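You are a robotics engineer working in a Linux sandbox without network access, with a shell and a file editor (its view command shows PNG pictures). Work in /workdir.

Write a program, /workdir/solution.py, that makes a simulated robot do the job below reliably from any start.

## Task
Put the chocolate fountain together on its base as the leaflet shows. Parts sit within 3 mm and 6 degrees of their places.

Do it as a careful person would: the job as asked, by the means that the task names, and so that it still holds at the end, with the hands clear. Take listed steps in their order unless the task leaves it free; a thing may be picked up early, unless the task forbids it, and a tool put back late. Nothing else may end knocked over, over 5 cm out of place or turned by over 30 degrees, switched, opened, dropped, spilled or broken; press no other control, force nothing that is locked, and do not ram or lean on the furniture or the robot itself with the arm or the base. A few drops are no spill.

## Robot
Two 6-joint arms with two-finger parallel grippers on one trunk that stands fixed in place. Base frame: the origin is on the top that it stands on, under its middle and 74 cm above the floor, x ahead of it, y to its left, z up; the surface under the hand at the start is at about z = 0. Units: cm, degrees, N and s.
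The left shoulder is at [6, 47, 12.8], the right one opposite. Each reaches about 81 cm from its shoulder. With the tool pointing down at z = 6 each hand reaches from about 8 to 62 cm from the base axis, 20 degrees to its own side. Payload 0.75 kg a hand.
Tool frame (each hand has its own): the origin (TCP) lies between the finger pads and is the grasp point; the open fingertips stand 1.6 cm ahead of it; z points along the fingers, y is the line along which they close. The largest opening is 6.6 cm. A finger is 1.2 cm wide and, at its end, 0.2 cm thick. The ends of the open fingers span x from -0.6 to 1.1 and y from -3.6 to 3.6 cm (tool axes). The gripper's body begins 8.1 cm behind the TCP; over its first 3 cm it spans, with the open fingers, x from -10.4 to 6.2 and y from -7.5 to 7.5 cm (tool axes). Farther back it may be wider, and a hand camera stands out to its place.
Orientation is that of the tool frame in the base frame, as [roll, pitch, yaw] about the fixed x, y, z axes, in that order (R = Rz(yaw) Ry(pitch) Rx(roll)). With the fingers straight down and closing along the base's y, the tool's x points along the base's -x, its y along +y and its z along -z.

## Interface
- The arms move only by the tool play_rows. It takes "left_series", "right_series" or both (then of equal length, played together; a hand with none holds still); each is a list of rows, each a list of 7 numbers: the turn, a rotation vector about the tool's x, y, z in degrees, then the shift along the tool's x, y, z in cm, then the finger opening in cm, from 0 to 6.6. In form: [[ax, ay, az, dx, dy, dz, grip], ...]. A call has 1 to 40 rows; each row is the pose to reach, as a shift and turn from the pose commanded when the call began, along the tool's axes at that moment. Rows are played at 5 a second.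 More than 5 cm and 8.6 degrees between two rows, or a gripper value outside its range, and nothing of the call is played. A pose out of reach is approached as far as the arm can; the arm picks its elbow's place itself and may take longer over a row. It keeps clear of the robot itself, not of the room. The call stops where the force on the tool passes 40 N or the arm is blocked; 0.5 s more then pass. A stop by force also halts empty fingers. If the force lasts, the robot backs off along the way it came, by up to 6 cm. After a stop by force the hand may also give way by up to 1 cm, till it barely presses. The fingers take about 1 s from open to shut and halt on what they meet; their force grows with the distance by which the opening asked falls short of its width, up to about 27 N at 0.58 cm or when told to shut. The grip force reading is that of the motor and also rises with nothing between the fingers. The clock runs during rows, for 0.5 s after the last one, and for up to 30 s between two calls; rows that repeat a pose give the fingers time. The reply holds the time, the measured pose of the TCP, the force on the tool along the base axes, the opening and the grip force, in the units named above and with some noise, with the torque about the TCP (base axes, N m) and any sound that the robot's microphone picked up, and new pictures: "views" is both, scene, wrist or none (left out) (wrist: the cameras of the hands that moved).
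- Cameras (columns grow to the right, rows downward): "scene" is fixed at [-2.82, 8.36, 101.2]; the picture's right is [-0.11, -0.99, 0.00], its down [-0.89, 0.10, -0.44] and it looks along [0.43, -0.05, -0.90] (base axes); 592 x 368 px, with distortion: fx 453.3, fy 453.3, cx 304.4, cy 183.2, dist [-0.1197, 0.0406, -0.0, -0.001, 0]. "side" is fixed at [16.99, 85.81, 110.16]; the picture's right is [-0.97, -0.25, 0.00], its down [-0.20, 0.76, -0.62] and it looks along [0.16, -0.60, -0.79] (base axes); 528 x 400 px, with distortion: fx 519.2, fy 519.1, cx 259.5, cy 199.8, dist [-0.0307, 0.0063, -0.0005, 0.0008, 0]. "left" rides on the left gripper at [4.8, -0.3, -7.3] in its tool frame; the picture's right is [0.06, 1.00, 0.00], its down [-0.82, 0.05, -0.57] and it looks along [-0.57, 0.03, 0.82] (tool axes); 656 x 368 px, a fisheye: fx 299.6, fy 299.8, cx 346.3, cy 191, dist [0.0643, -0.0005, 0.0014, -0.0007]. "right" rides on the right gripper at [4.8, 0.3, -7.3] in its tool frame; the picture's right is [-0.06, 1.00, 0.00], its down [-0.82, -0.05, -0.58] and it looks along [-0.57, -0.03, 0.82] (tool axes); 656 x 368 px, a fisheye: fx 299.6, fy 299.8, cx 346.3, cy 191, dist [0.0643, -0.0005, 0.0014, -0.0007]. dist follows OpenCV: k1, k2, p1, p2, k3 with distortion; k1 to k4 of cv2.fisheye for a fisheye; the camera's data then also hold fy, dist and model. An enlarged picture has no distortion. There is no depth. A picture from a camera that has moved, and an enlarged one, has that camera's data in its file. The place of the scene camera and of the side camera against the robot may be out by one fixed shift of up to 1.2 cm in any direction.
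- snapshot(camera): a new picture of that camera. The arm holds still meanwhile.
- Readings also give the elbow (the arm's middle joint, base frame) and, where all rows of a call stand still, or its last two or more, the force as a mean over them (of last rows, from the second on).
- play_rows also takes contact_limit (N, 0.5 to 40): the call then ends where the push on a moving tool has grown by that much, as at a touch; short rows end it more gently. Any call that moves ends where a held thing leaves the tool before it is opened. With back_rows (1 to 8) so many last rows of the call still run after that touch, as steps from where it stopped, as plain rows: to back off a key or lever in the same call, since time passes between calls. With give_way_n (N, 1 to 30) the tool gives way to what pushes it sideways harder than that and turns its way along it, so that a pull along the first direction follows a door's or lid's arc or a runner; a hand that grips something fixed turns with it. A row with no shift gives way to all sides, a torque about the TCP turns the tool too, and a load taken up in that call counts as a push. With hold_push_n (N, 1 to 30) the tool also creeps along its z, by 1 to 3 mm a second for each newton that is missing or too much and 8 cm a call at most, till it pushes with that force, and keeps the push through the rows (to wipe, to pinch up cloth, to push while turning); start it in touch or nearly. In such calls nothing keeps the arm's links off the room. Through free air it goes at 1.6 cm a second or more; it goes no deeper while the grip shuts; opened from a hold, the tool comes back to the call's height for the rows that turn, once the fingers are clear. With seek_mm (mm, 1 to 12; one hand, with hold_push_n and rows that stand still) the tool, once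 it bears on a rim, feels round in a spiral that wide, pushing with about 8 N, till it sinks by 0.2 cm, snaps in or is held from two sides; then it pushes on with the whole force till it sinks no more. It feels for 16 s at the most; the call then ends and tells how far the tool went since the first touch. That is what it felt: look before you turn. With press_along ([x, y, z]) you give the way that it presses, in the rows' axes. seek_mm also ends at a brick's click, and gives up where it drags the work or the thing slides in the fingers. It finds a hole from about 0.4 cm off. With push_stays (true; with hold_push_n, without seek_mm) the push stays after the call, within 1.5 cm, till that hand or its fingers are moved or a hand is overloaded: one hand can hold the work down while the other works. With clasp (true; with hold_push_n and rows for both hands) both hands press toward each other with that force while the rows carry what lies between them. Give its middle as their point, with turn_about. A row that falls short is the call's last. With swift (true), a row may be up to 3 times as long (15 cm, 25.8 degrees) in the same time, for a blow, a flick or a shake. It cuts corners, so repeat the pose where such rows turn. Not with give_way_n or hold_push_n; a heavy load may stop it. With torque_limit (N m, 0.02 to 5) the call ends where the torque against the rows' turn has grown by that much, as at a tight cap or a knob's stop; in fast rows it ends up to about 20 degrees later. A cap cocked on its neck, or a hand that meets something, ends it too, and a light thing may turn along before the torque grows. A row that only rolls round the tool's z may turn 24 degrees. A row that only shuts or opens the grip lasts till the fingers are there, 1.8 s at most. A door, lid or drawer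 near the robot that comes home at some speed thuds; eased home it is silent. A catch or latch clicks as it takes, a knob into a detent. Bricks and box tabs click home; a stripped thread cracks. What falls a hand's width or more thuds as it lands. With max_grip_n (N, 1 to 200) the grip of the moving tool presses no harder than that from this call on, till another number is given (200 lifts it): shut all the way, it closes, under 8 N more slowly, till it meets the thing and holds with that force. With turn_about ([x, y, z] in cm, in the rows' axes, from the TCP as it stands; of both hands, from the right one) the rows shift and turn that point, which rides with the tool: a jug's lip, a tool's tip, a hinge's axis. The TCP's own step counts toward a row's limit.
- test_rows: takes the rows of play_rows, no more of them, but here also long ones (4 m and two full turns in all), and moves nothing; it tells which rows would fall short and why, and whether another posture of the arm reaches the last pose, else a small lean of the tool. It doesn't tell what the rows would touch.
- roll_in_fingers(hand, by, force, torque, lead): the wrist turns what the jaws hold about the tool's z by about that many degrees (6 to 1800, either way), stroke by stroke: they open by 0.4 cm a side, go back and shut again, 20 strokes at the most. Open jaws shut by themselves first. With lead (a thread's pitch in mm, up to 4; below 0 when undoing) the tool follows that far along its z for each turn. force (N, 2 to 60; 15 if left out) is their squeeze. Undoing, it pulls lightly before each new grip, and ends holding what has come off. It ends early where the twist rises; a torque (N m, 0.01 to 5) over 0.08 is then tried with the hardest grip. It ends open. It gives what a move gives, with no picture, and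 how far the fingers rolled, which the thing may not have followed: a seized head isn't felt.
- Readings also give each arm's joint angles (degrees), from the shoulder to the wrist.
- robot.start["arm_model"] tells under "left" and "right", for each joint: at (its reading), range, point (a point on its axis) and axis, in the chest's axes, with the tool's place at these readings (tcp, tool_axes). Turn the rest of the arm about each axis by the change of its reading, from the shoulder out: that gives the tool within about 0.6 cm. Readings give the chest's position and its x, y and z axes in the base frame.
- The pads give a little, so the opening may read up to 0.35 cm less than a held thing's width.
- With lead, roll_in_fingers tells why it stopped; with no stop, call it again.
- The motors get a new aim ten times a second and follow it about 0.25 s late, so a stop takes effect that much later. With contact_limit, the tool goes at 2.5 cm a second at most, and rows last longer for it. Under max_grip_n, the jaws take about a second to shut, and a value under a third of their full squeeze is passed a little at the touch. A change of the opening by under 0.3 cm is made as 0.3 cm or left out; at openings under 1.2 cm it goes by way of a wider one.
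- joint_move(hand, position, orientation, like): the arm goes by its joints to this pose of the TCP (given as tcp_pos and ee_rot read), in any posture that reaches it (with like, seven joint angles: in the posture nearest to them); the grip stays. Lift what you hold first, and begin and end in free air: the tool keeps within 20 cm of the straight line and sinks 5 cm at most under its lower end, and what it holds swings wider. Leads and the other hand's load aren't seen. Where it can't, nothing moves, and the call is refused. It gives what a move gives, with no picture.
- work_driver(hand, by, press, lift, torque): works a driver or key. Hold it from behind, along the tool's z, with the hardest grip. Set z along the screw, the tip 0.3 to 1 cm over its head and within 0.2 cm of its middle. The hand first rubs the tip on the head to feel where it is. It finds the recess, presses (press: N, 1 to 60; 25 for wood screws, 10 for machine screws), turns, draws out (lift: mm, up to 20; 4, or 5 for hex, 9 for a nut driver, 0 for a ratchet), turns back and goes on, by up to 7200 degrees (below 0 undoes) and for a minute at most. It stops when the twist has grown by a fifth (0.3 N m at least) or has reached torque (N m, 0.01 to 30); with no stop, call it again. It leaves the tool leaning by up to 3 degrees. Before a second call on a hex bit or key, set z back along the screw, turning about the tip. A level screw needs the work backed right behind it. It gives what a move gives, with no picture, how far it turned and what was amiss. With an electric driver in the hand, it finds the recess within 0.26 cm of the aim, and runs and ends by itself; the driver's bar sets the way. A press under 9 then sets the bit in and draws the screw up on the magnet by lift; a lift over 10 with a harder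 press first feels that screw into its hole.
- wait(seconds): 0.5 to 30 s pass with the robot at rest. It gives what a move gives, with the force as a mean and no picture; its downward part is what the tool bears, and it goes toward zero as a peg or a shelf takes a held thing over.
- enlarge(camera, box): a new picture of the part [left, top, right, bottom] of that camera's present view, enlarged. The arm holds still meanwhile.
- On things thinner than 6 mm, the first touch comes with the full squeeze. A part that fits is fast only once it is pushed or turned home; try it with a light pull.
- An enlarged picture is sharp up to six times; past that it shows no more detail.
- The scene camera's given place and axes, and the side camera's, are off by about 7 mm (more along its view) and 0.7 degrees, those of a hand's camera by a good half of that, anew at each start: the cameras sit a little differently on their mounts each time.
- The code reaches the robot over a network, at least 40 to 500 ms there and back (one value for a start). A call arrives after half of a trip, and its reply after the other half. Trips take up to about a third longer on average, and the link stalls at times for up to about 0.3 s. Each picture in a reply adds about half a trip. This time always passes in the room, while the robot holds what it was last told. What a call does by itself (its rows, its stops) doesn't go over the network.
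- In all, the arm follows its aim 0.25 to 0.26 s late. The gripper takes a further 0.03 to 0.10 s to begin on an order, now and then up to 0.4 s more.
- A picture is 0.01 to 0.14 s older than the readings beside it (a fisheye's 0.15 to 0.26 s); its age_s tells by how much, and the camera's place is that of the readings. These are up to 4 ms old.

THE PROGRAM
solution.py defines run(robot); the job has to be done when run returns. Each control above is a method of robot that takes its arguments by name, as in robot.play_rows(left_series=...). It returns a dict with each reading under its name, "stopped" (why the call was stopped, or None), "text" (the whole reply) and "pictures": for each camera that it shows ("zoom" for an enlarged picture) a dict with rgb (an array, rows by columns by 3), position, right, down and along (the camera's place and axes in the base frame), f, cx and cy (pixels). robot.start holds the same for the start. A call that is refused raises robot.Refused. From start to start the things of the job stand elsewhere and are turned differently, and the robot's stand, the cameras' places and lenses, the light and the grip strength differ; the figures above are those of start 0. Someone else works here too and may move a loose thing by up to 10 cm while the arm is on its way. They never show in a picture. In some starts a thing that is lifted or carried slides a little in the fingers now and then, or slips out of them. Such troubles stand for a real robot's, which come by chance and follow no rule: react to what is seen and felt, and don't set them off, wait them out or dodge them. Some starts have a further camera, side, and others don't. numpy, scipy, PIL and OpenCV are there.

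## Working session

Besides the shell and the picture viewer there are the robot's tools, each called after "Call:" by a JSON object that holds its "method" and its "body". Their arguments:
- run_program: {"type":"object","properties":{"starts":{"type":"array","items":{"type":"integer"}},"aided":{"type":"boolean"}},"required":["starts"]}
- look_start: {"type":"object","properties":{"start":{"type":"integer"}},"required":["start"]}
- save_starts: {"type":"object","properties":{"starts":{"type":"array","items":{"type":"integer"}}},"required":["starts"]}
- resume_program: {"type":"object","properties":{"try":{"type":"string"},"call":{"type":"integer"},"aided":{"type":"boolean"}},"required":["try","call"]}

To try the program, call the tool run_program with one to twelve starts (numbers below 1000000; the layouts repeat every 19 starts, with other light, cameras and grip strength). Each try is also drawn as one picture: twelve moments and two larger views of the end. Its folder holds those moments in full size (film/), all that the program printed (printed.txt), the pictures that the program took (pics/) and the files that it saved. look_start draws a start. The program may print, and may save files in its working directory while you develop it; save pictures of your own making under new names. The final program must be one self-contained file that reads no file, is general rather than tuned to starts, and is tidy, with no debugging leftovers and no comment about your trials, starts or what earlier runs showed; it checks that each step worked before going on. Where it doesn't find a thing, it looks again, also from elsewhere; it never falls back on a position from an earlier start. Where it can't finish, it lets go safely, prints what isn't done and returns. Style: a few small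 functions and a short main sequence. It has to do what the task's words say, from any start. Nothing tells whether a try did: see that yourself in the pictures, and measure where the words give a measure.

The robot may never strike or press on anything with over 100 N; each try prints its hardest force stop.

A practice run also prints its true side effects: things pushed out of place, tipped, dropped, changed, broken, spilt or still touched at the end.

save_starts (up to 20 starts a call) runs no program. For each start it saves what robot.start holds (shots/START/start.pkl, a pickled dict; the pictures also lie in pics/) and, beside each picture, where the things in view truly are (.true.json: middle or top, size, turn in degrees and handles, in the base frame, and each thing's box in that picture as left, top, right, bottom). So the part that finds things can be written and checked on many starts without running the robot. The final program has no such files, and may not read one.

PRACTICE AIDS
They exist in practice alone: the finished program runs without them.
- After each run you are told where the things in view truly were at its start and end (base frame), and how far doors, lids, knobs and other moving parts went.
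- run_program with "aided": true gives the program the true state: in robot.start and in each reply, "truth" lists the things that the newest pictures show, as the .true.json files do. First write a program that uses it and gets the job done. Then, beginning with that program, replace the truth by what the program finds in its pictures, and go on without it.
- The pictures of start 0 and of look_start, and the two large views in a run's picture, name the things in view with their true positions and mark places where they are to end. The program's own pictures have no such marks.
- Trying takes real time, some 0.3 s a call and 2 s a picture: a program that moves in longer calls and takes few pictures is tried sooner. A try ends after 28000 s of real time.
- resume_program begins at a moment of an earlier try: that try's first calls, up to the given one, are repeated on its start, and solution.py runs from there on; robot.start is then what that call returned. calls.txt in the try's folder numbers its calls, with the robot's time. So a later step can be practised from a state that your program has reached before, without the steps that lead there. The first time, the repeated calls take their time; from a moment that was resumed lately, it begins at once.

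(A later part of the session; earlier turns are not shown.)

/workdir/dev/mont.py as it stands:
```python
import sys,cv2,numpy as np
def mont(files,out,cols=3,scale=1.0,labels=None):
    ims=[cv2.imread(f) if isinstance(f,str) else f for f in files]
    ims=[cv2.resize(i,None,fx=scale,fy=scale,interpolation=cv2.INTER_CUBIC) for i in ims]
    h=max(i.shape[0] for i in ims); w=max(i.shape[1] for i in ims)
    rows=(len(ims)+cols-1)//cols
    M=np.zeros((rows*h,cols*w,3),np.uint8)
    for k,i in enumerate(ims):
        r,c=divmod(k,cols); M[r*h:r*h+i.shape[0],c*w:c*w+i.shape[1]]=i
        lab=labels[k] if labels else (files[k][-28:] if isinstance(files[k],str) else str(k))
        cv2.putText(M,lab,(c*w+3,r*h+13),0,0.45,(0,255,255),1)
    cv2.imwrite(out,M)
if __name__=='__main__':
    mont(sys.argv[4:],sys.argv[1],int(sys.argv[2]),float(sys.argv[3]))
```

```bash
cd /workdir; cat build.sh; wc -l src/*.py dev/*.py; cat dev/fake.py; cat dev/v2.py
```

```text
#!/bin/bash
cd /workdir; cat src/s*.py "$@" > solution.py; python3 -c "import ast;ast.parse(open('/workdir/solution.py').read())"; wc -l solution.py
   384 src/s1_geometry.py
   123 src/s2_models.py
   230 src/s3_rig.py
   112 src/s4_paths.py
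   109 src/s5_search.py
   381 src/s6_job.py
    18 dev/a1.py
    39 dev/a2.py
    10 dev/a3.py
    13 dev/aided_survey.py
    12 dev/b1.py
    14 dev/b2.py
     8 dev/b3.py
    82 dev/base.py
    58 dev/debug.py
    11 dev/e1.py
    50 dev/e2.py
    49 dev/e3.py
    36 dev/e4.py
     5 dev/ed.py
    20 dev/f1.py
    50 dev/f2.py
    65 dev/fake.py
    17 dev/g1.py
    38 dev/g2.py
    15 dev/g3.py
    21 dev/g4.py
    34 dev/g5.py
    16 dev/g6.py
     6 dev/g7.py
    19 dev/j1.py
    31 dev/j2.py
    14 dev/j3.py
    12 dev/j4.py
    18 dev/j5.py
     6 dev/j6.py
    24 dev/j7.py
     7 dev/j8.py
    18 dev/k1.py
    13 dev/k2.py
    13 dev/k2b.py
    10 dev/lay.py
    40 dev/lg.py
     8 dev/mem.py
    14 dev/mont.py
    10 dev/plot.py
    19 dev/rect.py
    19 dev/s1.py
    13 dev/scanlogs.py
    10 dev/shapes0.py
     7 dev/show.py
    48 dev/v2.py
   247 dev/vision.py
    20 dev/viz.py
  2666 total
"""kinematic stand-in for the robot: no pictures (fits are stubbed), to shake out planning bugs"""
from v2 import *
import time
class Fake:
    def __init__(s,n):
        s.start=pickle.load(open(f'/workdir/shots/{n}/start.pkl','rb')); s.arms={h:Arm(s.start,h) for h in HANDS}
        s.q={h:s.arms[h].rest.copy() for h in HANDS}; s.gap=dict.fromkeys(HANDS,6.6); s.width=0; s.worst=[]; s.clock=0
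        s.th={}
        for f in glob.glob(f'/workdir/shots/{n}/pics/*.true.json'):
            for t in json.load(open(f))['things']: s.th[t['name']]=t
    def reply(s):
        r={'stopped':None,'clock':s.clock,'text':''}
        for h in HANDS:
            T=s.arms[h].reach(s.q[h])[0]; r[h+'_tcp_pos']=T[:3,3]; r[h+'_ee_rot']=Rotation.from_matrix(T[:3,:3]).as_euler('xyz',degrees=True)
            r[h+'_joint angles']=list(np.insert(s.q[h],2,0)); r[h+'_finger_gap']=s.gap[h]
        return r
    def play_rows(s,**kw):
        for h in HANDS:
            rows=kw.get(h+'_series')
            if rows:
                assert len(rows)<=40
                a=s.arms[h]; T0=a.reach(s.q[h])[0]; prev=np.eye(4); rg=np.array(s.start['arm_model'][h]['range'])[a.used]
                for r in rows:
                    D=pose(r[3:6],turn(r[:3])); o=offset(D,prev); prev=D
                    assert np.linalg.norm(o[:3])<=5 and np.linalg.norm(o[3:])<=8.6,o
                    q=a.solve(T0@D,s.q[h]); s.worst.append((np.abs(q-s.q[h]).max(),np.minimum(q-rg[:,0],rg[:,1]-q).min(),q[2],abs(q[4]),h,q.round(0))); s.q[h]=q
                s.gap[h]=max(rows[-1][6],s.width); s.clock+=len(rows)/5+.5
        return s.reply()
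def go(n,change=None,only=None):
    R=Fake(n); rig=Rig(R); Rig.look=lambda s,c,names,points=None,least=0: list(names); out=[]
    for k in ['base',*PARTS]: rig.put(k,None,tpose(R.th[NAMES[k]]),doubt(1,1))
    w=[t for k,t in R.th.items() if k.startswith('waffle iron lid')]; rig.counter=w[0]['centre'][0]-19 if w else 53
    rig.put("pin", "base", rig.where("base") @ pose(UP * 5), doubt(0.01, [0.1, 0.1, 26]))
    def rep(k):
        w=R.worst; v=(max(x[0] for x in w),min(x[1] for x in w),min(x[2] for x in w),min(x[3] for x in w)); R.worst=[]
        out.append(k+''.join(' %s%.0f'%(a,b) for a,b,c in zip(('dq','lim','elb','j5:'),v,(v[0]>22,v[1]<10,v[2]<25,v[3]<20)) if c))
    G=globals(); gr=G['grasps']; last=[]; pg=G['plan_grasp']; lo=G['lower']; pl=Placing.lower
    def gr2(*a): f=gr(*a); last.append(min(f)[0]); return f
    def pg2(rig,k):
        del last[:]; h,l,b=pg(rig,k); R.width=grip(k,l)[1]-.1; out.append('%s%d c%.1f'%(h[0].upper(),l,last[0])+('/%.1f'%last[-1] if len(last)>1 else '')); return h,l,b
    def low(s,height,step=.3):
        if height<s.part.seat: s.rig.move(s.hand,s.goal(s.part.seat)); return False
        return pl(s,height,step)
    def lo2(rig,hand,goal,done,step):
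        if 'set_down' in goal.__qualname__: rig.move(hand,goal(1.2)); out.append('down%s'%rig.where(held(rig,hand)[0])[:3,3].round(0)+'t%.0f'%between(rig.where(held(rig,hand)[0])[:3,2],UP)); return False
        return lo(rig,hand,goal,done,step)
    G.update(grasps=gr2,plan_grasp=pg2,lower=lo2); Placing.lower=low
    for k in PARTS:
        if only and k!=only: rig.put(k,'base',rig.where(PARTS[k].onto)@pose(UP*PARTS[k].seat),doubt(.1,.1)); continue
        if change: rig.put(k,None,change(rig.where(k)),doubt(1,1))
        out.append('|'+k[:3])
        try:
            for _ in range(5):
                advance(rig,k)
                if seated(rig,k): break
            else: out.append('STUCK')
        except Trouble as t: out.append(str(t).upper()); break
        rep('')
        if only: break
    G.update(grasps=gr,plan_grasp=pg,lower=lo); Placing.lower=pl
    print(n,round(R.clock),' '.join(filter(None,out)),flush=True)
Rig.FRICTION=np.zeros(6)
if __name__=='__main__':
    for n in sys.argv[1:]: t=time.time(); go(int(n))
    print(time.time()-t)
import sys,pickle,glob,json
sys.path.insert(0,'/workdir/dev'); sys.path.insert(0,'/workdir/src')
for _f in sorted(glob.glob('/workdir/src/s*.py')): exec(compile(open(_f).read(),_f,'exec'))
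from mont import mont
np.set_printoptions(precision=3,suppress=True,linewidth=200)
NAMES={'base':'chocolate fountain base','auger':'fountain auger','tube':'fountain tube','large':'large fountain tier','medium':'medium fountain tier','small':'small fountain tier','guide':'auger guide','crown':'fountain crown'}
def draw(pic,things,crop=None,size=None,others=(),spacing=7,cols=((0,0,255),(0,255,0),(255,0,255),(0,255,255))):
    im=pic['rgb'][...,::-1].copy(); s=1; o=np.zeros(2)
    Q=[visible_edges(pic,sh,T,[t for t in things if t[0] is not sh]+list(others),spacing)[0] for sh,T in things]
    P=np.vstack(Q) if Q else np.zeros((0,2))
    if size and not len(P): return cv2.resize(im,(size,size))
    if crop is not None and len(P):
        c=(P.min(0)+P.max(0))/2; r=(P.max(0)-P.min(0)).max()/2+crop; s=size/(2*r); o=c-r
        im=cv2.warpAffine(im,np.array([[s,0,-o[0]*s],[0,s,-o[1]*s]]),(size,size),flags=cv2.INTER_CUBIC)
    for k,P in enumerate(Q):
        for p in np.clip((P-o)*s,-9,9999): cv2.circle(im,(int(round(p[0]*8)),int(round(p[1]*8))),7,cols[k%4],-1,cv2.LINE_AA,3)
    return im
def truth(e,k):
    for t in e.get('truth') or []:
        if t['name']==NAMES[k]: return t
def tpose(t): return pose(np.array(t['centre'])-UP*t['size'][2]/2,turn(UP*t['yaw']))
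def load(n): return pickle.load(open('/workdir/runs/%s/log.pkl'%n,'rb'))
def pic(e): return list(e['pictures'].values())[0]
def bundle(build,th,views,sd,rounds=(4,3,2,1.5,1.2,1,1),say=True):
    """build(th)->shape; views: [picture,T,others]; generic finite differences by nearest edge points"""
    from scipy.spatial import cKDTree
    th=np.array(th,float); sd=np.array(sd,float); n=len(th); Ts=[v[1] for v in views]
    for blur in rounds:
        sh=build(th); var=[build(th+e*sd*0.1) for e in np.eye(n)]; D=[]
        for (p,_,oth),T in zip(views,Ts):
            px,nr,flow,J=visible_edges(p,sh,T,oth,5); eye=apply(np.linalg.inv(T),p['position']); st=5*np.linalg.norm(apply(T,sh.corners.mean(0))-p['position'])/p['f']
            e0=sh.edges(eye,st); k=cKDTree(project(p,apply(T,e0[:,:3]))).query(px)[1]; q=e0[k]; G=np.zeros((len(px),n))
            for j,v in enumerate(var):
                e1=v.edges(eye,st/4); d,m=cKDTree(e1*[1,1,1,.3,.3,.3]).query(q*[1,1,1,.3,.3,.3]); dv=e1[m,:3]-q[:,:3]; dv-=e1[m,3:]*np.sum(dv*e1[m,3:],1)[:,None]
                G[:,j]=np.where(np.linalg.norm(dv,axis=1)<0.05,np.sum((dv@T[:3,:3].T)*J[:,:3],1),0)/(sd[j]*0.1)
            D.append((J,G,*crossings(p,px,nr,16)))
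        N=n+6*len(D); d=np.zeros(N)
        for it in range(8):
            H=np.diag(np.r_[1/sd**2,np.tile([1,1,1,.1,.1,.01],len(D))]); g=np.zeros(N)
            for j,(J,G,sure,where) in enumerate(D):
                idx=np.r_[np.arange(n),n+6*j+np.arange(6)]; A=np.c_[G,J]; cur=A@d[idx]
                K=sure*np.exp(-0.5*((where-cur[:,None])/blur)**2); m=K.sum(1); aim=(K*where).sum(1)/(m+1e-9); w=m/(m+.3)/blur**2/4
                H[np.ix_(idx,idx)]+=A.T@(A*w[:,None]); g[idx]+=A.T@(w*aim)
            d=np.linalg.solve(H,g)
        th=th+d[:n]; Ts=[nudged(T,d[n+6*j:][:6]) for j,T in enumerate(Ts)]
        if say: print(blur,th)
    print('sd',np.sqrt(np.diag(np.linalg.inv(H)))[:n])
    return th,Ts
```

```bash
cd /workdir; cat src/s1_geometry.py src/s2_models.py
```

```text
"""Put the chocolate fountain together on its base: auger, tube, three tiers, guide, crown.

The parts are found by fitting their known outlines to the edges in the pictures. One Kalman filter
holds their places together with the errors of the arms and cameras. One hand carries a part while
the other hand's camera watches it go on. Lengths are in cm, angles in degrees.
"""
from collections import namedtuple
from contextlib import suppress
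from itertools import product

import cv2
import numpy as np
from scipy.linalg import block_diag
from scipy.ndimage import gaussian_filter1d
from scipy.spatial import ConvexHull
from scipy.spatial.distance import cdist
from scipy.spatial.transform import Rotation

UP = np.array([0.0, 0.0, 1.0])


# ---------------------------------------------------------------- geometry

def unit(v):
    return v / (np.linalg.norm(v, axis=-1, keepdims=True) + 1e-12)


def turn(vector):
    """The matrix of a rotation vector."""
    return cv2.Rodrigues(np.radians(np.asarray(vector, float)))[0]


def pose(place, axes=np.eye(3)):
    T = np.eye(4)
    T[:3, :3], T[:3, 3] = axes, place
    return T


def spun(angle):
    return pose(0, turn(UP * angle))


def shifted(T, shift):
    return pose(T[:3, 3] + shift, T[:3, :3])


def nudged(T, step):
    """T shifted by step[:3] and turned about its own origin by step[3:]."""
    return pose(T[:3, 3] + step[:3], turn(step[3:]) @ T[:3, :3])


def offset(T, origin):
    """The step that nudges origin to T."""
    spin = Rotation.from_matrix(T[:3, :3] @ origin[:3, :3].T).as_rotvec(degrees=True)
    return np.r_[T[:3, 3] - origin[:3, 3], spin]


def apply(T, points):
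    return np.asarray(points, float) @ T[:3, :3].T + T[:3, 3]


def between(a, b):
    """The angle between two directions."""
    return np.degrees(np.arccos(np.clip(unit(a) @ unit(b), -1, 1)))


def swing(T, origin):
    """The angle between two poses."""
    return np.linalg.norm(offset(T, origin)[3:])


def heading(way):
    return np.degrees(np.arctan2(way[1], way[0]))


def along(start, goal, count=10):
    """Poses on the straight way to the goal."""
    way = offset(goal, start)
    return [nudged(start, way * u) for u in np.arange(1, count + 1) / count]


def doubt(shift, angle, pivot=np.zeros(3), axes=np.eye(3)):
    """The covariance of a step, from its standard deviations along and about axes through a pivot."""
    carry = np.block([[axes, np.radians(np.cross(pivot, axes.T)).T], [0 * axes, axes]])
    root = carry * np.r_[np.ones(3) * shift, np.ones(3) * angle]
    return root @ root.T


def surprise(T, believed, spread):
    step = offset(T, believed)
    return step @ np.linalg.solve(spread, step)


def project(camera, points):
    ray = np.asarray(points, float) - camera["position"]
    depth = np.maximum(ray @ camera["along"], 1e-3)
    x, y = ray @ camera["right"] / depth, ray @ camera["down"] / depth
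    r, k = np.hypot(x, y) + 1e-12, camera.get("dist")
    if camera.get("model") == "fisheye":
        t = np.arctan(r)
        scale = t * np.polyval([*k[::-1], 1], t * t) / r
        x, y = x * scale, y * scale
    elif camera.get("model") == "radial":
        scale = np.polyval([k[4], k[1], k[0], 1], np.minimum(r * r, 1))
        x, y = (x * scale + 2 * k[2] * x * y + k[3] * (r * r + 2 * x * x),
                y * scale + 2 * k[3] * x * y + k[2] * (r * r + 2 * y * y))
    return np.stack([camera["f"] * x + camera["cx"], camera.get("fy", camera["f"]) * y + camera["cy"]], -1)


# ---------------------------------------------------------------- shapes
# A shape has corners that enclose it, tells which points it contains, and gives the creases and
# silhouettes that face an eye, as rows of a point and a tangent.

def polyline(corners, step):
    corners = np.asarray(corners, float)
    run = np.r_[0, np.cumsum(np.linalg.norm(np.diff(corners, axis=0), axis=1))]
    at = np.arange(step / 2, run[-1], step)
    leg = np.searchsorted(run, at) - 1
    way = unit(corners[leg + 1] - corners[leg])
    return np.c_[corners[leg] + way * (at - run[leg])[:, None], way]


def rings(outline, count=12, start=0.0):
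    """Points round the z axis at each (radius, height)."""
    a = start + np.arange(count) * 2 * np.pi / count
    return np.vstack([np.c_[r * np.cos(a), r * np.sin(a), np.full(count, z)] for r, z in outline])


class Lathe:
    """A solid of revolution, from its (radius, height) outline; smooth names the rounded corners."""
    CELL = 0.02

    def __init__(self, outline, smooth=()):
        self.outline, self.smooth = np.array(outline, float), smooth
        self.corners = rings(self.outline[ConvexHull(self.outline).vertices])
        self.mask = np.zeros((self.outline.max(0)[::-1] / self.CELL).astype(int) + 4, np.uint8)
        cv2.fillPoly(self.mask, [np.round(self.outline / self.CELL).astype(np.int32)], 1)
        self.mask = cv2.erode(self.mask, np.ones((3, 3), np.uint8))
        self.mask[0] = 0

    def contains(self, p):
        row = np.clip(p[..., 2] / self.CELL + 0.5, 0, self.mask.shape[0] - 1)
        column = np.minimum(np.hypot(p[..., 0], p[..., 1]) / self.CELL + 0.5, self.mask.shape[1] - 1)
        return self.mask[row.astype(int), column.astype(int)] > 0

    def edges(self, eye, step):
        ends = np.roll(self.outline, -1, 0)
        normals = unit(ends - self.outline)[:, ::-1] * [1, -1]
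        reach, bearing = np.hypot(*eye[:2]), np.arctan2(eye[1], eye[0])
        found = []
        for i, ((r, z), end) in enumerate(zip(self.outline, ends)):
            a = np.arange(0, 2 * np.pi * r, step) / max(r, 1e-6)
            one, two = (nr * (reach * np.cos(a - bearing) - r) + nz * (eye[2] - z) > 0 for nr, nz in normals[[i - 1, i]])
            a = a[one ^ two if i in self.smooth else one | two]
            found.append(np.c_[r * np.cos(a), r * np.sin(a), z + 0 * a, -np.sin(a), np.cos(a), 0 * a])
            nr, nz = normals[i]
            cosine = (nr * r - nz * (eye[2] - z)) / (nr * reach + 1e-9)
            if nr > 0 and abs(cosine) < 1:
                for b in bearing + np.arccos(cosine) * np.array([-1, 1]):
                    found.append(polyline(rings([(r, z), end], 1, b), step))
        return np.vstack(found)


class Block:
    """A convex solid, from its corners."""

    def __init__(self, corners):
        hull = ConvexHull(corners)
        self.corners, self.planes = hull.points, hull.equations
        self.creases = [(hull.points[np.intersect1d(hull.simplices[i], hull.simplices[j])], [i, j])
                        for i, row in enumerate(hull.neighbors) for j in row
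                        if i < j and self.planes[i, :3] @ self.planes[j, :3] < 0.97]

    def contains(self, p):
        return (p @ self.planes[:, :3].T + self.planes[:, 3] < -0.02).all(-1)

    def edges(self, eye, step):
        facing = self.planes @ np.r_[eye, 1] > 0
        return np.vstack([np.zeros((0, 6))] + [polyline(e, step) for e, sides in self.creases if facing[sides].any()])


class Flight:
    """The right-handed blade of a screw, whose underside starts on the x axis at the height low."""

    def __init__(self, radius, root, low, pitch, turns, thickness):
        self.radius, self.low, self.pitch, self.turns, self.thickness = radius, low, pitch, turns, thickness
        a = np.linspace(0, 2 * np.pi * turns, 250)
        r = np.r_[root, np.full(len(a), radius), root]
        a = np.r_[0, a, a[-1]]
        self.rim = np.c_[r * np.cos(a), r * np.sin(a), low + pitch * a / (2 * np.pi)]
        self.corners = rings([(radius, low), (radius, self.rim[-1, 2])])

    def contains(self, p):
        angle = np.arctan2(p[..., 1], p[..., 0]) / (2 * np.pi)
        lap, depth = np.divmod(p[..., 2] - self.low - self.pitch * angle, self.pitch)
        return ((np.hypot(p[..., 0], p[..., 1]) < self.radius - 0.02) & (abs(lap + angle - self.turns / 2) < self.turns / 2)
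                & (depth > 0.01) & (depth < self.thickness - 0.01))

    def edges(self, eye, step):
        under = polyline(self.rim, step)
        front = np.sum(under[:, :2] * (eye - under[:, :3])[:, :2], 1) > 0
        top = np.sum(np.cross(under[:, :3] * [1, 1, 0], under[:, 3:]) * (eye - under[:, :3]), 1) > 0
        return np.vstack([under[front | ~top], under[front | top] + [0, 0, self.thickness, 0, 0, 0]])


class Union:
    def __init__(self, *shapes):
        self.shapes, self.corners = shapes, np.vstack([s.corners for s in shapes])

    def contains(self, p):
        return np.any([s.contains(p) for s in self.shapes], 0)

    def edges(self, eye, step):
        return np.vstack([s.edges(eye, step) for s in self.shapes])


def hidden(points, eye, things):
    """Which points one of the things, each a shape and its pose, hides from the eye."""
    out = np.zeros(len(points), bool)
    for shape, T in things:
        start = apply(np.linalg.inv(T), points)
        way = apply(np.linalg.inv(T), eye) - start
        low, high = ((bound - start) / (way + 1e-12) for bound in (shape.corners.min(0), shape.corners.max(0)))
        length = np.linalg.norm(way, axis=1)
        near = np.maximum(np.minimum(low, high).max(1) * length, 0.07)
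        far = np.minimum(np.maximum(low, high).min(1), 1) * length
        rays = np.flatnonzero((far > near) & ~out)
        if len(rays):
            run = near[rays, None] + np.arange(0, (far - near)[rays].max(), 0.07)
            out[rays] = shape.contains(start[rays, None] + run[..., None] * unit(way[rays])[:, None]).any(1)
    return out


# ---------------------------------------------------------------- edges in pictures

Fit = namedtuple("Fit", "T information score count")


def evidence(found):
    """By how much more of a fit's edges are there than chance would give."""
    return (found.score - 0.28) * np.sqrt(found.count)


def gradients(picture):
    """The picture's colour gradients along columns and rows, in units of its noise."""
    if "gradients" not in picture:
        image = cv2.GaussianBlur(np.sqrt(picture["rgb"].astype(np.float32) + 12), (0, 0), 0.9)
        gx, gy = cv2.Sobel(image, -1, 1, 0), cv2.Sobel(image, -1, 0, 1)
        noise = max(np.percentile(np.sqrt((gx * gx + gy * gy).sum(2)), 35), 0.15)
        picture["gradients"] = gx / noise, gy / noise
    return picture["gradients"]


def strength(gx, gy, nx, ny):
    """How clearly an edge runs across the direction (nx, ny)."""
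    across = np.linalg.norm(gx * nx + gy * ny, axis=-1)
    return np.maximum(across - np.linalg.norm(gx * ny - gy * nx, axis=-1), 0)


def visible_edges(picture, shape, T, others=(), spacing=7, margin=3):
    """The shape's edges in view: pixel, normal, and how these follow a shift and a step of the pose."""
    eye = picture["position"]
    step = spacing * np.linalg.norm(apply(T, shape.corners.mean(0)) - eye) / picture["f"]
    edges = shape.edges(apply(np.linalg.inv(T), eye), step)
    points = apply(T, edges[:, :3])
    pixels = project(picture, points)
    keep = np.flatnonzero(((pixels > margin) & (pixels < np.array(picture["rgb"].shape[1::-1]) - margin)).all(1))
    keep = keep[~hidden(points[keep], eye, [(shape, T), *others])]
    points, pixels = points[keep], pixels[keep]
    flow = np.stack([project(picture, points + 0.01 * e) - pixels for e in np.eye(3)], -1) / 0.01
    normals = unit(np.einsum("nij,nj->ni", flow, edges[keep, 3:] @ T[:3, :3].T))[:, ::-1] * [1, -1]
    shift = np.einsum("ni,nij->nj", normals, flow)
    return pixels, normals, flow, np.c_[shift, np.radians(np.cross(points - T[:3, 3], shift))]


def crossings(picture, pixels, normals, reach):
    """The edges met along each normal, per pixel of the way: how sure, and just where."""
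    way = np.arange(-reach, reach + 1)
    line = pixels[:, None] + way[:, None] * normals[:, None]
    side = (normals[:, ::-1] * [1, -1])[:, None]
    maps = [(line + k * side).astype(np.float32) for k in (-2, 0, 2)]
    gx, gy = (sum(cv2.remap(g, m, None, cv2.INTER_LINEAR) for m in maps) / 3 for g in gradients(picture))
    g = strength(gx, gy, normals[:, None, :1], normals[:, None, 1:])
    before, after = np.roll(g, 1, 1), np.roll(g, -1, 1)
    sure = np.where((g > before) & (g >= after), g * g / (g * g + 9), 0)
    sure[:, [0, -1]] = 0
    return sure, way + np.clip(0.5 * (after - before) / (2 * g - before - after + 1e-9), -0.5, 0.5)


def align(sure, where, jacobian, prior, centre, steps, blurs):
    """Pull some trial steps of the pose onto the edges; gives the best, its information and its hits."""
    rows, reach = np.arange(len(sure)), sure.shape[1] // 2
    products = (jacobian[:, :, None] * jacobian[:, None]).reshape(len(sure), -1)
    for blur in blurs:
        mass, moment = (gaussian_filter1d(a, blur, axis=1, mode="constant") * 2.5 * blur for a in (sure, sure * where))
        aim, weight = moment / (mass + 1e-9), mass / (mass + 0.3) / (blur * blur * 4)
        for _ in range(5):
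            at = np.clip(np.rint(steps @ jacobian.T), -reach, reach).astype(int) + reach
            w = weight[rows, at]
            information = (w @ products).reshape(-1, 6, 6)
            pull = (w * aim[rows, at]) @ jacobian + prior @ centre
            steps = np.linalg.solve(information + prior, pull[..., None])[..., 0]
        hits = np.minimum(mass[rows, at], 1)
        scores = hits.sum(1) - 0.5 * np.einsum("ki,ij,kj->k", steps - centre, prior, steps - centre)
        best = np.argsort(-scores)[:max(len(steps) // 2, 1)]
        steps, information, hits = steps[best], information[best], hits[best]
    return steps[0], information[0], hits[0]


def fit(picture, shape, T, believed, spread, others=(), reach=24, tries=120):
    """The pose near T at which the shape's edges lie on the picture's, given a belief and its spread."""
    prior, chance = np.linalg.inv(spread), np.random.default_rng(0)
    for blurs in ((reach / 6, max(reach / 12, 1.2), 1.2), (2, 1.2), (1, 0.8)):
        pixels, normals, _, jacobian = visible_edges(picture, shape, T, others)
        if len(pixels) < 12:
            return Fit(T, np.zeros((6, 6)), 0.0, 0)
        cloud = np.linalg.inv(prior + jacobian.T @ jacobian / len(pixels) / (0.25 * reach) ** 2)
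        trials = np.r_[np.zeros((1, 6)), chance.multivariate_normal(np.zeros(6), cloud, tries, method="eigh")]
        step, information, hits = align(*crossings(picture, pixels, normals, reach), jacobian, prior,
                                        offset(believed, T), trials, blurs)
        T, reach, tries = nudged(T, step), max(reach // 2, 6), tries // 3
    return Fit(T, information, hits.mean(), len(hits))


def scan(picture, shape, T, shifts, grid, others=()):
    """How well the shape's edges match the picture at each shift of T; grid is the shifts' spacing."""
    size = grid * picture["f"] / np.linalg.norm(T[:3, 3] - picture["position"])
    slack = int(round(size)) // 2 * 2 + 1
    if ("bins", slack) not in picture:
        maps = []
        for a in np.arange(12) * np.pi / 12:
            g = strength(*gradients(picture), np.float32(np.cos(a)), np.float32(np.sin(a)))
            g = cv2.dilate(g * g / (g * g + 9), np.ones((slack, slack), np.uint8))
            maps.append(np.pad(100 * (g - cv2.blur(g, (6 * slack + 9,) * 2)), 1).astype(np.int8))
        picture["bins", slack] = np.array(maps)
        del picture["gradients"]
    maps = picture["bins", slack]
    pixels, normals, flow, _ = visible_edges(picture, shape, T, others, max(1.5 * size, 4), -60)
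    if len(pixels) < 10:
        return np.zeros(len(shifts))
    some = slice(None, None, len(pixels) // 200 + 1)
    bins = np.rint(np.arctan2(normals[some, 1], normals[some, 0]) * 12 / np.pi).astype(int) % 12
    at = np.rint(pixels[some, :, None] + flow[some] @ shifts.T).astype(np.int32) + 1
    rows, columns = np.clip(at[:, 1], 0, maps.shape[1] - 1), np.clip(at[:, 0], 0, maps.shape[2] - 1)
    return maps[bins[:, None], rows, columns].mean(0) / 100


def halved(picture):
    if "half" not in picture:
        half = {k: picture.get(k) for k in ("position", "right", "down", "along", "model", "dist")}
        half.update({k: picture[k] / 2 for k in ("f", "fy", "cx", "cy") if k in picture})
        picture["half"] = dict(half, rgb=cv2.pyrDown(picture["rgb"]))
    return picture["half"]


def peaks(picture, shape, poses, plane, slack, grid, others=()):
    """Scores and poses, each shifted in the plane by up to slack, that match the picture best; best first."""
    shifts = np.array(list(product(np.arange(-slack, slack + grid, grid), repeat=2))) @ plane
    found = []
    for T in poses:
        scores = scan(picture, shape, T, shifts, grid, others)
        for _ in range(3):
            best = np.argmax(scores)
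            found.append((scores[best], shifted(T, shifts[best])))
            scores[np.linalg.norm(shifts - shifts[best], axis=1) < 5 * grid] = -1
    return sorted(found, key=lambda f: -f[0])


def locate(picture, shape, T, spread, others=()):
    """Find a shape that is believed to be at T, from coarse to fine, as far off as the spread allows."""
    ray = apply(T, shape.corners.mean(0)) - picture["position"]
    pixel = np.linalg.norm(ray) / picture["f"]
    across = unit(np.cross(ray, picture["down"]))
    plane = np.array([across, np.cross(unit(ray), across)])
    drawn = [nudged(T, s) for s in np.random.default_rng(0).multivariate_normal(np.zeros(6), spread, 24, method="eigh")]
    slack = 3 * np.std([apply(D, shape.corners) @ plane.T for D in drawn], 0).max()
    if slack < 14 * pixel:
        return fit(picture, shape, T, T, spread, others, int(slack / pixel) + 10)
    if np.sort(np.ptp(apply(T, shape.corners) @ plane.T, axis=0)) @ [0.7, 0.3] > 150 * pixel:
        coarse = locate(halved(picture), shape, T, spread, others)
        return fit(picture, shape, coarse.T, T, spread, others, 14)
    poses = [T] + drawn * bool(np.trace(spread[3:, 3:]) > 25)
    starts = [T] + [S for _, S in peaks(picture, shape, poses, plane, slack, max(slack / 22, 2 * pixel), others)[:4]]
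    return max((fit(picture, shape, S, T, spread, others, 16) for S in starts), key=evidence)


# ---------------------------------------------------------------- the fountain and the hands

def tier(rim, outer, inner):
    half = (rim + outer) / 2
    return Lathe([(rim - 0.1, 0), (rim, 0), (rim - 0.3, 0.7), (half + 0.17, 1.45), (outer, 1.9), (outer, 3.1),
                  (inner, 3.1), (inner, 1.7), (outer, 1.7), (half, 1.33), (rim - 0.45, 0.62)], smooth=(2, 3, 9, 10))


SHAPES = {
    "base": Lathe([(0, 0), (6.9, 0), (6.9, 3.5), (6.5, 4.6), (7.65, 5.7), (8.8, 7.7), (8.3, 7.7), (7.2, 5.9), (5.5, 5),
                   (2.67, 5), (2.67, 6.2), (2.485, 6.2), (2.32, 6), (2.32, 5), (0, 5)], smooth=(2, 3, 4, 7, 8)),
    "pin": Block(rings([(0.424, 0), (0.424, 1.24), (0.28, 1.39)], 4, np.pi / 4)),
    "auger": Union(Lathe([(0, 0), (0.9, 0), (0.9, 1.6), (0.5, 1.6), (0.5, 14), (0.3, 14), (0.3, 15.8), (0, 15.8)]),
                   Flight(radius=1.2, root=0.5, low=1.67, pitch=2.0, turns=6, thickness=0.16)),
    "tube": Lathe([(1.47, 0), (2.22, 0), (2.3, 0.1), (2.3, 5.8), (2.05, 5.8), (2.05, 9), (1.815, 9), (1.815, 12.2),
                   (1.57, 12.2), (1.57, 14.92), (1.49, 15), (1.31, 15), (1.31, 0.15)]),
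    "large": tier(6.4, 2.42, 2.13),
    "medium": tier(5.2, 2.19, 1.92),
    "small": tier(4.0, 1.975, 1.705),
    "guide": Lathe([(0.5, 0), (1.1, 0), (1.235, 0.13), (1.235, 0.6), (1.595, 0.6), (1.595, 1.7), (1.51, 1.8),
                    (0.355, 1.8), (0.355, 0.14)]),
    "crown": Lathe([(1.72, 0), (1.97, 0), (1.97, 1.5), (2.9, 2.6), (2.9, 3.5), (2.675, 3.5), (2.675, 2.52),
                    (1.635, 1.41), (1.635, 0.075)]),
}

# In the leaflet's order. Each part goes onto another thing, along whose axis its foot comes down from
# the height over, through the gates (where the way narrows), to its seat, in a hand that leans within
# leans. Each grip is a height and the width there; a second one is for turning the part over.
Part = namedtuple("Part", "onto over gates seat leans grips")
PARTS = {
    "auger": Part("pin", 4.5, (1.4,), 0.0, (20, 75), [(8.5, 2.4)]),
    "tube": Part("base", 22.3, (18.9, 6.2), 5.0, (40, 75), [(7.6, 4.1)]),
    "large": Part("tube", 17.6, (13.3, 10.5, 7.3), 4.1, (35, 55), [(2.95, 4.84)]),
    "medium": Part("tube", 17.6, (13.3, 10.5), 7.3, (30, 55), [(2.95, 4.38)]),
    "small": Part("tube", 17.6, (13.3,), 10.5, (25, 55), [(2.95, 3.95)]),
    "guide": Part("tube", 17.6, (15.8, 15.0), 14.4, (25, 55), [(1.7, 3.16), (0.5, 3.16)]),
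    "crown": Part("tube", 17.8, (16.1,), 13.6, (25, 55), [(3.1, 5.8), (0.45, 3.94)]),
}

LEDGE = Block(list(product((0, 0.1), (-25, 25), (12, 15.2))))  # the front of the counter's slab
SCREW = np.array([0, 0, 1.0, 0, 0, 180.0])  # the step that takes the auger's blade along itself

HANDS = ("left", "right")
OPEN = 6.6
PAD = np.array([0.45, 0.0, 0.75])  # the middle of the finger pads, in the tool frame
FINGER = np.array([(0, -0.04, 1.42), (1.02, -0.04, 1.42), (0, 0.05, 1.42), (1.02, 0.05, 1.42),
                   (-2.8, 0.68, -7), (2.8, 0.68, -7), (-2.7, 3.7, -7), (2.68, 3.7, -7)])
HAND_BALLS = np.array([(0.5, 3.5, 0.8, 0.8), (0.5, -3.5, 0.8, 0.8), (0.3, 4.2, -2, 1.7), (0.3, -4.2, -2, 1.7),
                       (0, 5, -6, 2.8), (0, -5, -6, 2.8), (0, 4.5, -10.5, 3.3), (0, -4.5, -10.5, 3.3),
                       (0, 0, -12, 3.8), (4.8, 0, -7.8, 1.6), (-7.8, 0, -10.8, 3.2), (0, 0, -16, 4), (0, 0, -20, 4.5)])
WRIST, UPPER_ARM, FOREARM = 20.0, 30.6, 30.0


def recognise(picture, shape, T, spread, others):
    """Locate a shape; the auger looks much the same when screwed along itself, so that is tried too."""
    if picture["f"] > 65 * np.linalg.norm(apply(T, shape.corners.mean(0)) - picture["position"]):
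        picture = halved(picture)
    found = locate(picture, shape, T, spread, others)
    starts = [found.T @ nudged(np.eye(4), s * SCREW) for s in np.arange(-2, 2.1, 0.2) if shape is SHAPES["auger"]]
    again = [fit(picture, shape, S, T, spread, others, 10, 9) for S in starts if surprise(S, T, spread) < 16]
    return max([found, *again], key=evidence)


def fingers(gap):
    return Union(*(Block((FINGER + [0, gap / 2, 0]) * [1, side, 1]) for side in (1, -1)))


def leaning(lean):
    """Tool axes that point down, leaned towards +x, with the hand's camera on the lower side."""
    return turn([0, -lean, 0]) @ np.diag([-1.0, 1.0, -1.0])


class Arm:
    """An arm's geometry, from the robot's own model of it."""

    def __init__(self, start, hand):
        model, chest = start["arm_model"][hand], pose(start["chest position"], np.transpose(start["chest axes"]))
        self.used = [j for j, axis in enumerate(model["axis"]) if any(axis)]
        self.rest = np.array(model["at"])[self.used]
        self.axes = unit(np.array(model["axis"])[self.used] @ chest[:3, :3].T)
        self.points = apply(chest, model["point"])[self.used]
        self.tool = chest @ pose(model["tcp"], Rotation.from_matrix(np.transpose(model["tool_axes"])).as_matrix())
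        self.shoulder = self.points[1]

    def reach(self, joints):
        """The tool's pose at these joint angles, and each joint's axis and point."""
        R, p, lines = np.eye(3), np.zeros(3), []
        for axis, point, angle in zip(self.axes, self.points, joints - self.rest):
            lines.append((R @ axis, R @ point + p))
            R = R @ turn(axis * angle)
            p = lines[-1][1] - R @ point
        return pose(p, R) @ self.tool, np.array(lines)

    def solve(self, goal, joints):
        """The joint angles near these that put the tool at the goal."""
        for _ in range(6):
            T, lines = self.reach(joints)
            J = np.c_[np.radians(np.cross(lines[:, 0], T[:3, 3] - lines[:, 1])), lines[:, 0]].T
            joints = joints + np.linalg.solve(J.T @ J + 1e-3 * np.eye(6), J.T @ offset(goal, T)).clip(-15, 15)
        return joints

    def posture(self, T):
        """With the tool at T: the way from shoulder to wrist, the elbow's axis and the forearm's direction."""
        way = T[:3, 3] - WRIST * T[:3, 2] - self.shoulder
        length, side = np.linalg.norm(way), unit(np.array([-way[1], way[0], 0]))
        fold = np.arccos(min((length ** 2 + FOREARM ** 2 - UPPER_ARM ** 2) / (2 * length * FOREARM), 1))
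        return way, side, turn(side * np.degrees(fold)) @ way / length

    def links(self, T):
        """Balls that fill the forearm and the elbow's half of the upper arm."""
        way, _, forearm = self.posture(T)
        along_forearm = way - np.outer(np.arange(6, 31, 6), forearm)
        return np.c_[self.shoulder + np.r_[along_forearm, np.outer([0.8, 0.6], along_forearm[-1])], np.full(7, 4.0)]

    def strain(self, T):
        """How near the arm is to its limits with the tool at T: 0 at ease, over 1 hardly possible."""
        way, side, forearm = self.posture(T)
        length, hinge, bend = np.linalg.norm(way), np.cross(forearm, T[:3, 2]), between(forearm, T[:3, 2])
        excess = ((length - 54) / 5, length - 58.5, (20 - length) / 6, (40 - bend) / 25, (bend - 105) / 15,
                  (between(hinge, side) - 80) / 60, (between(hinge, T[:3, 1]) - 90) / 60)
        return np.sum(np.maximum(excess, 0) ** 2)
```

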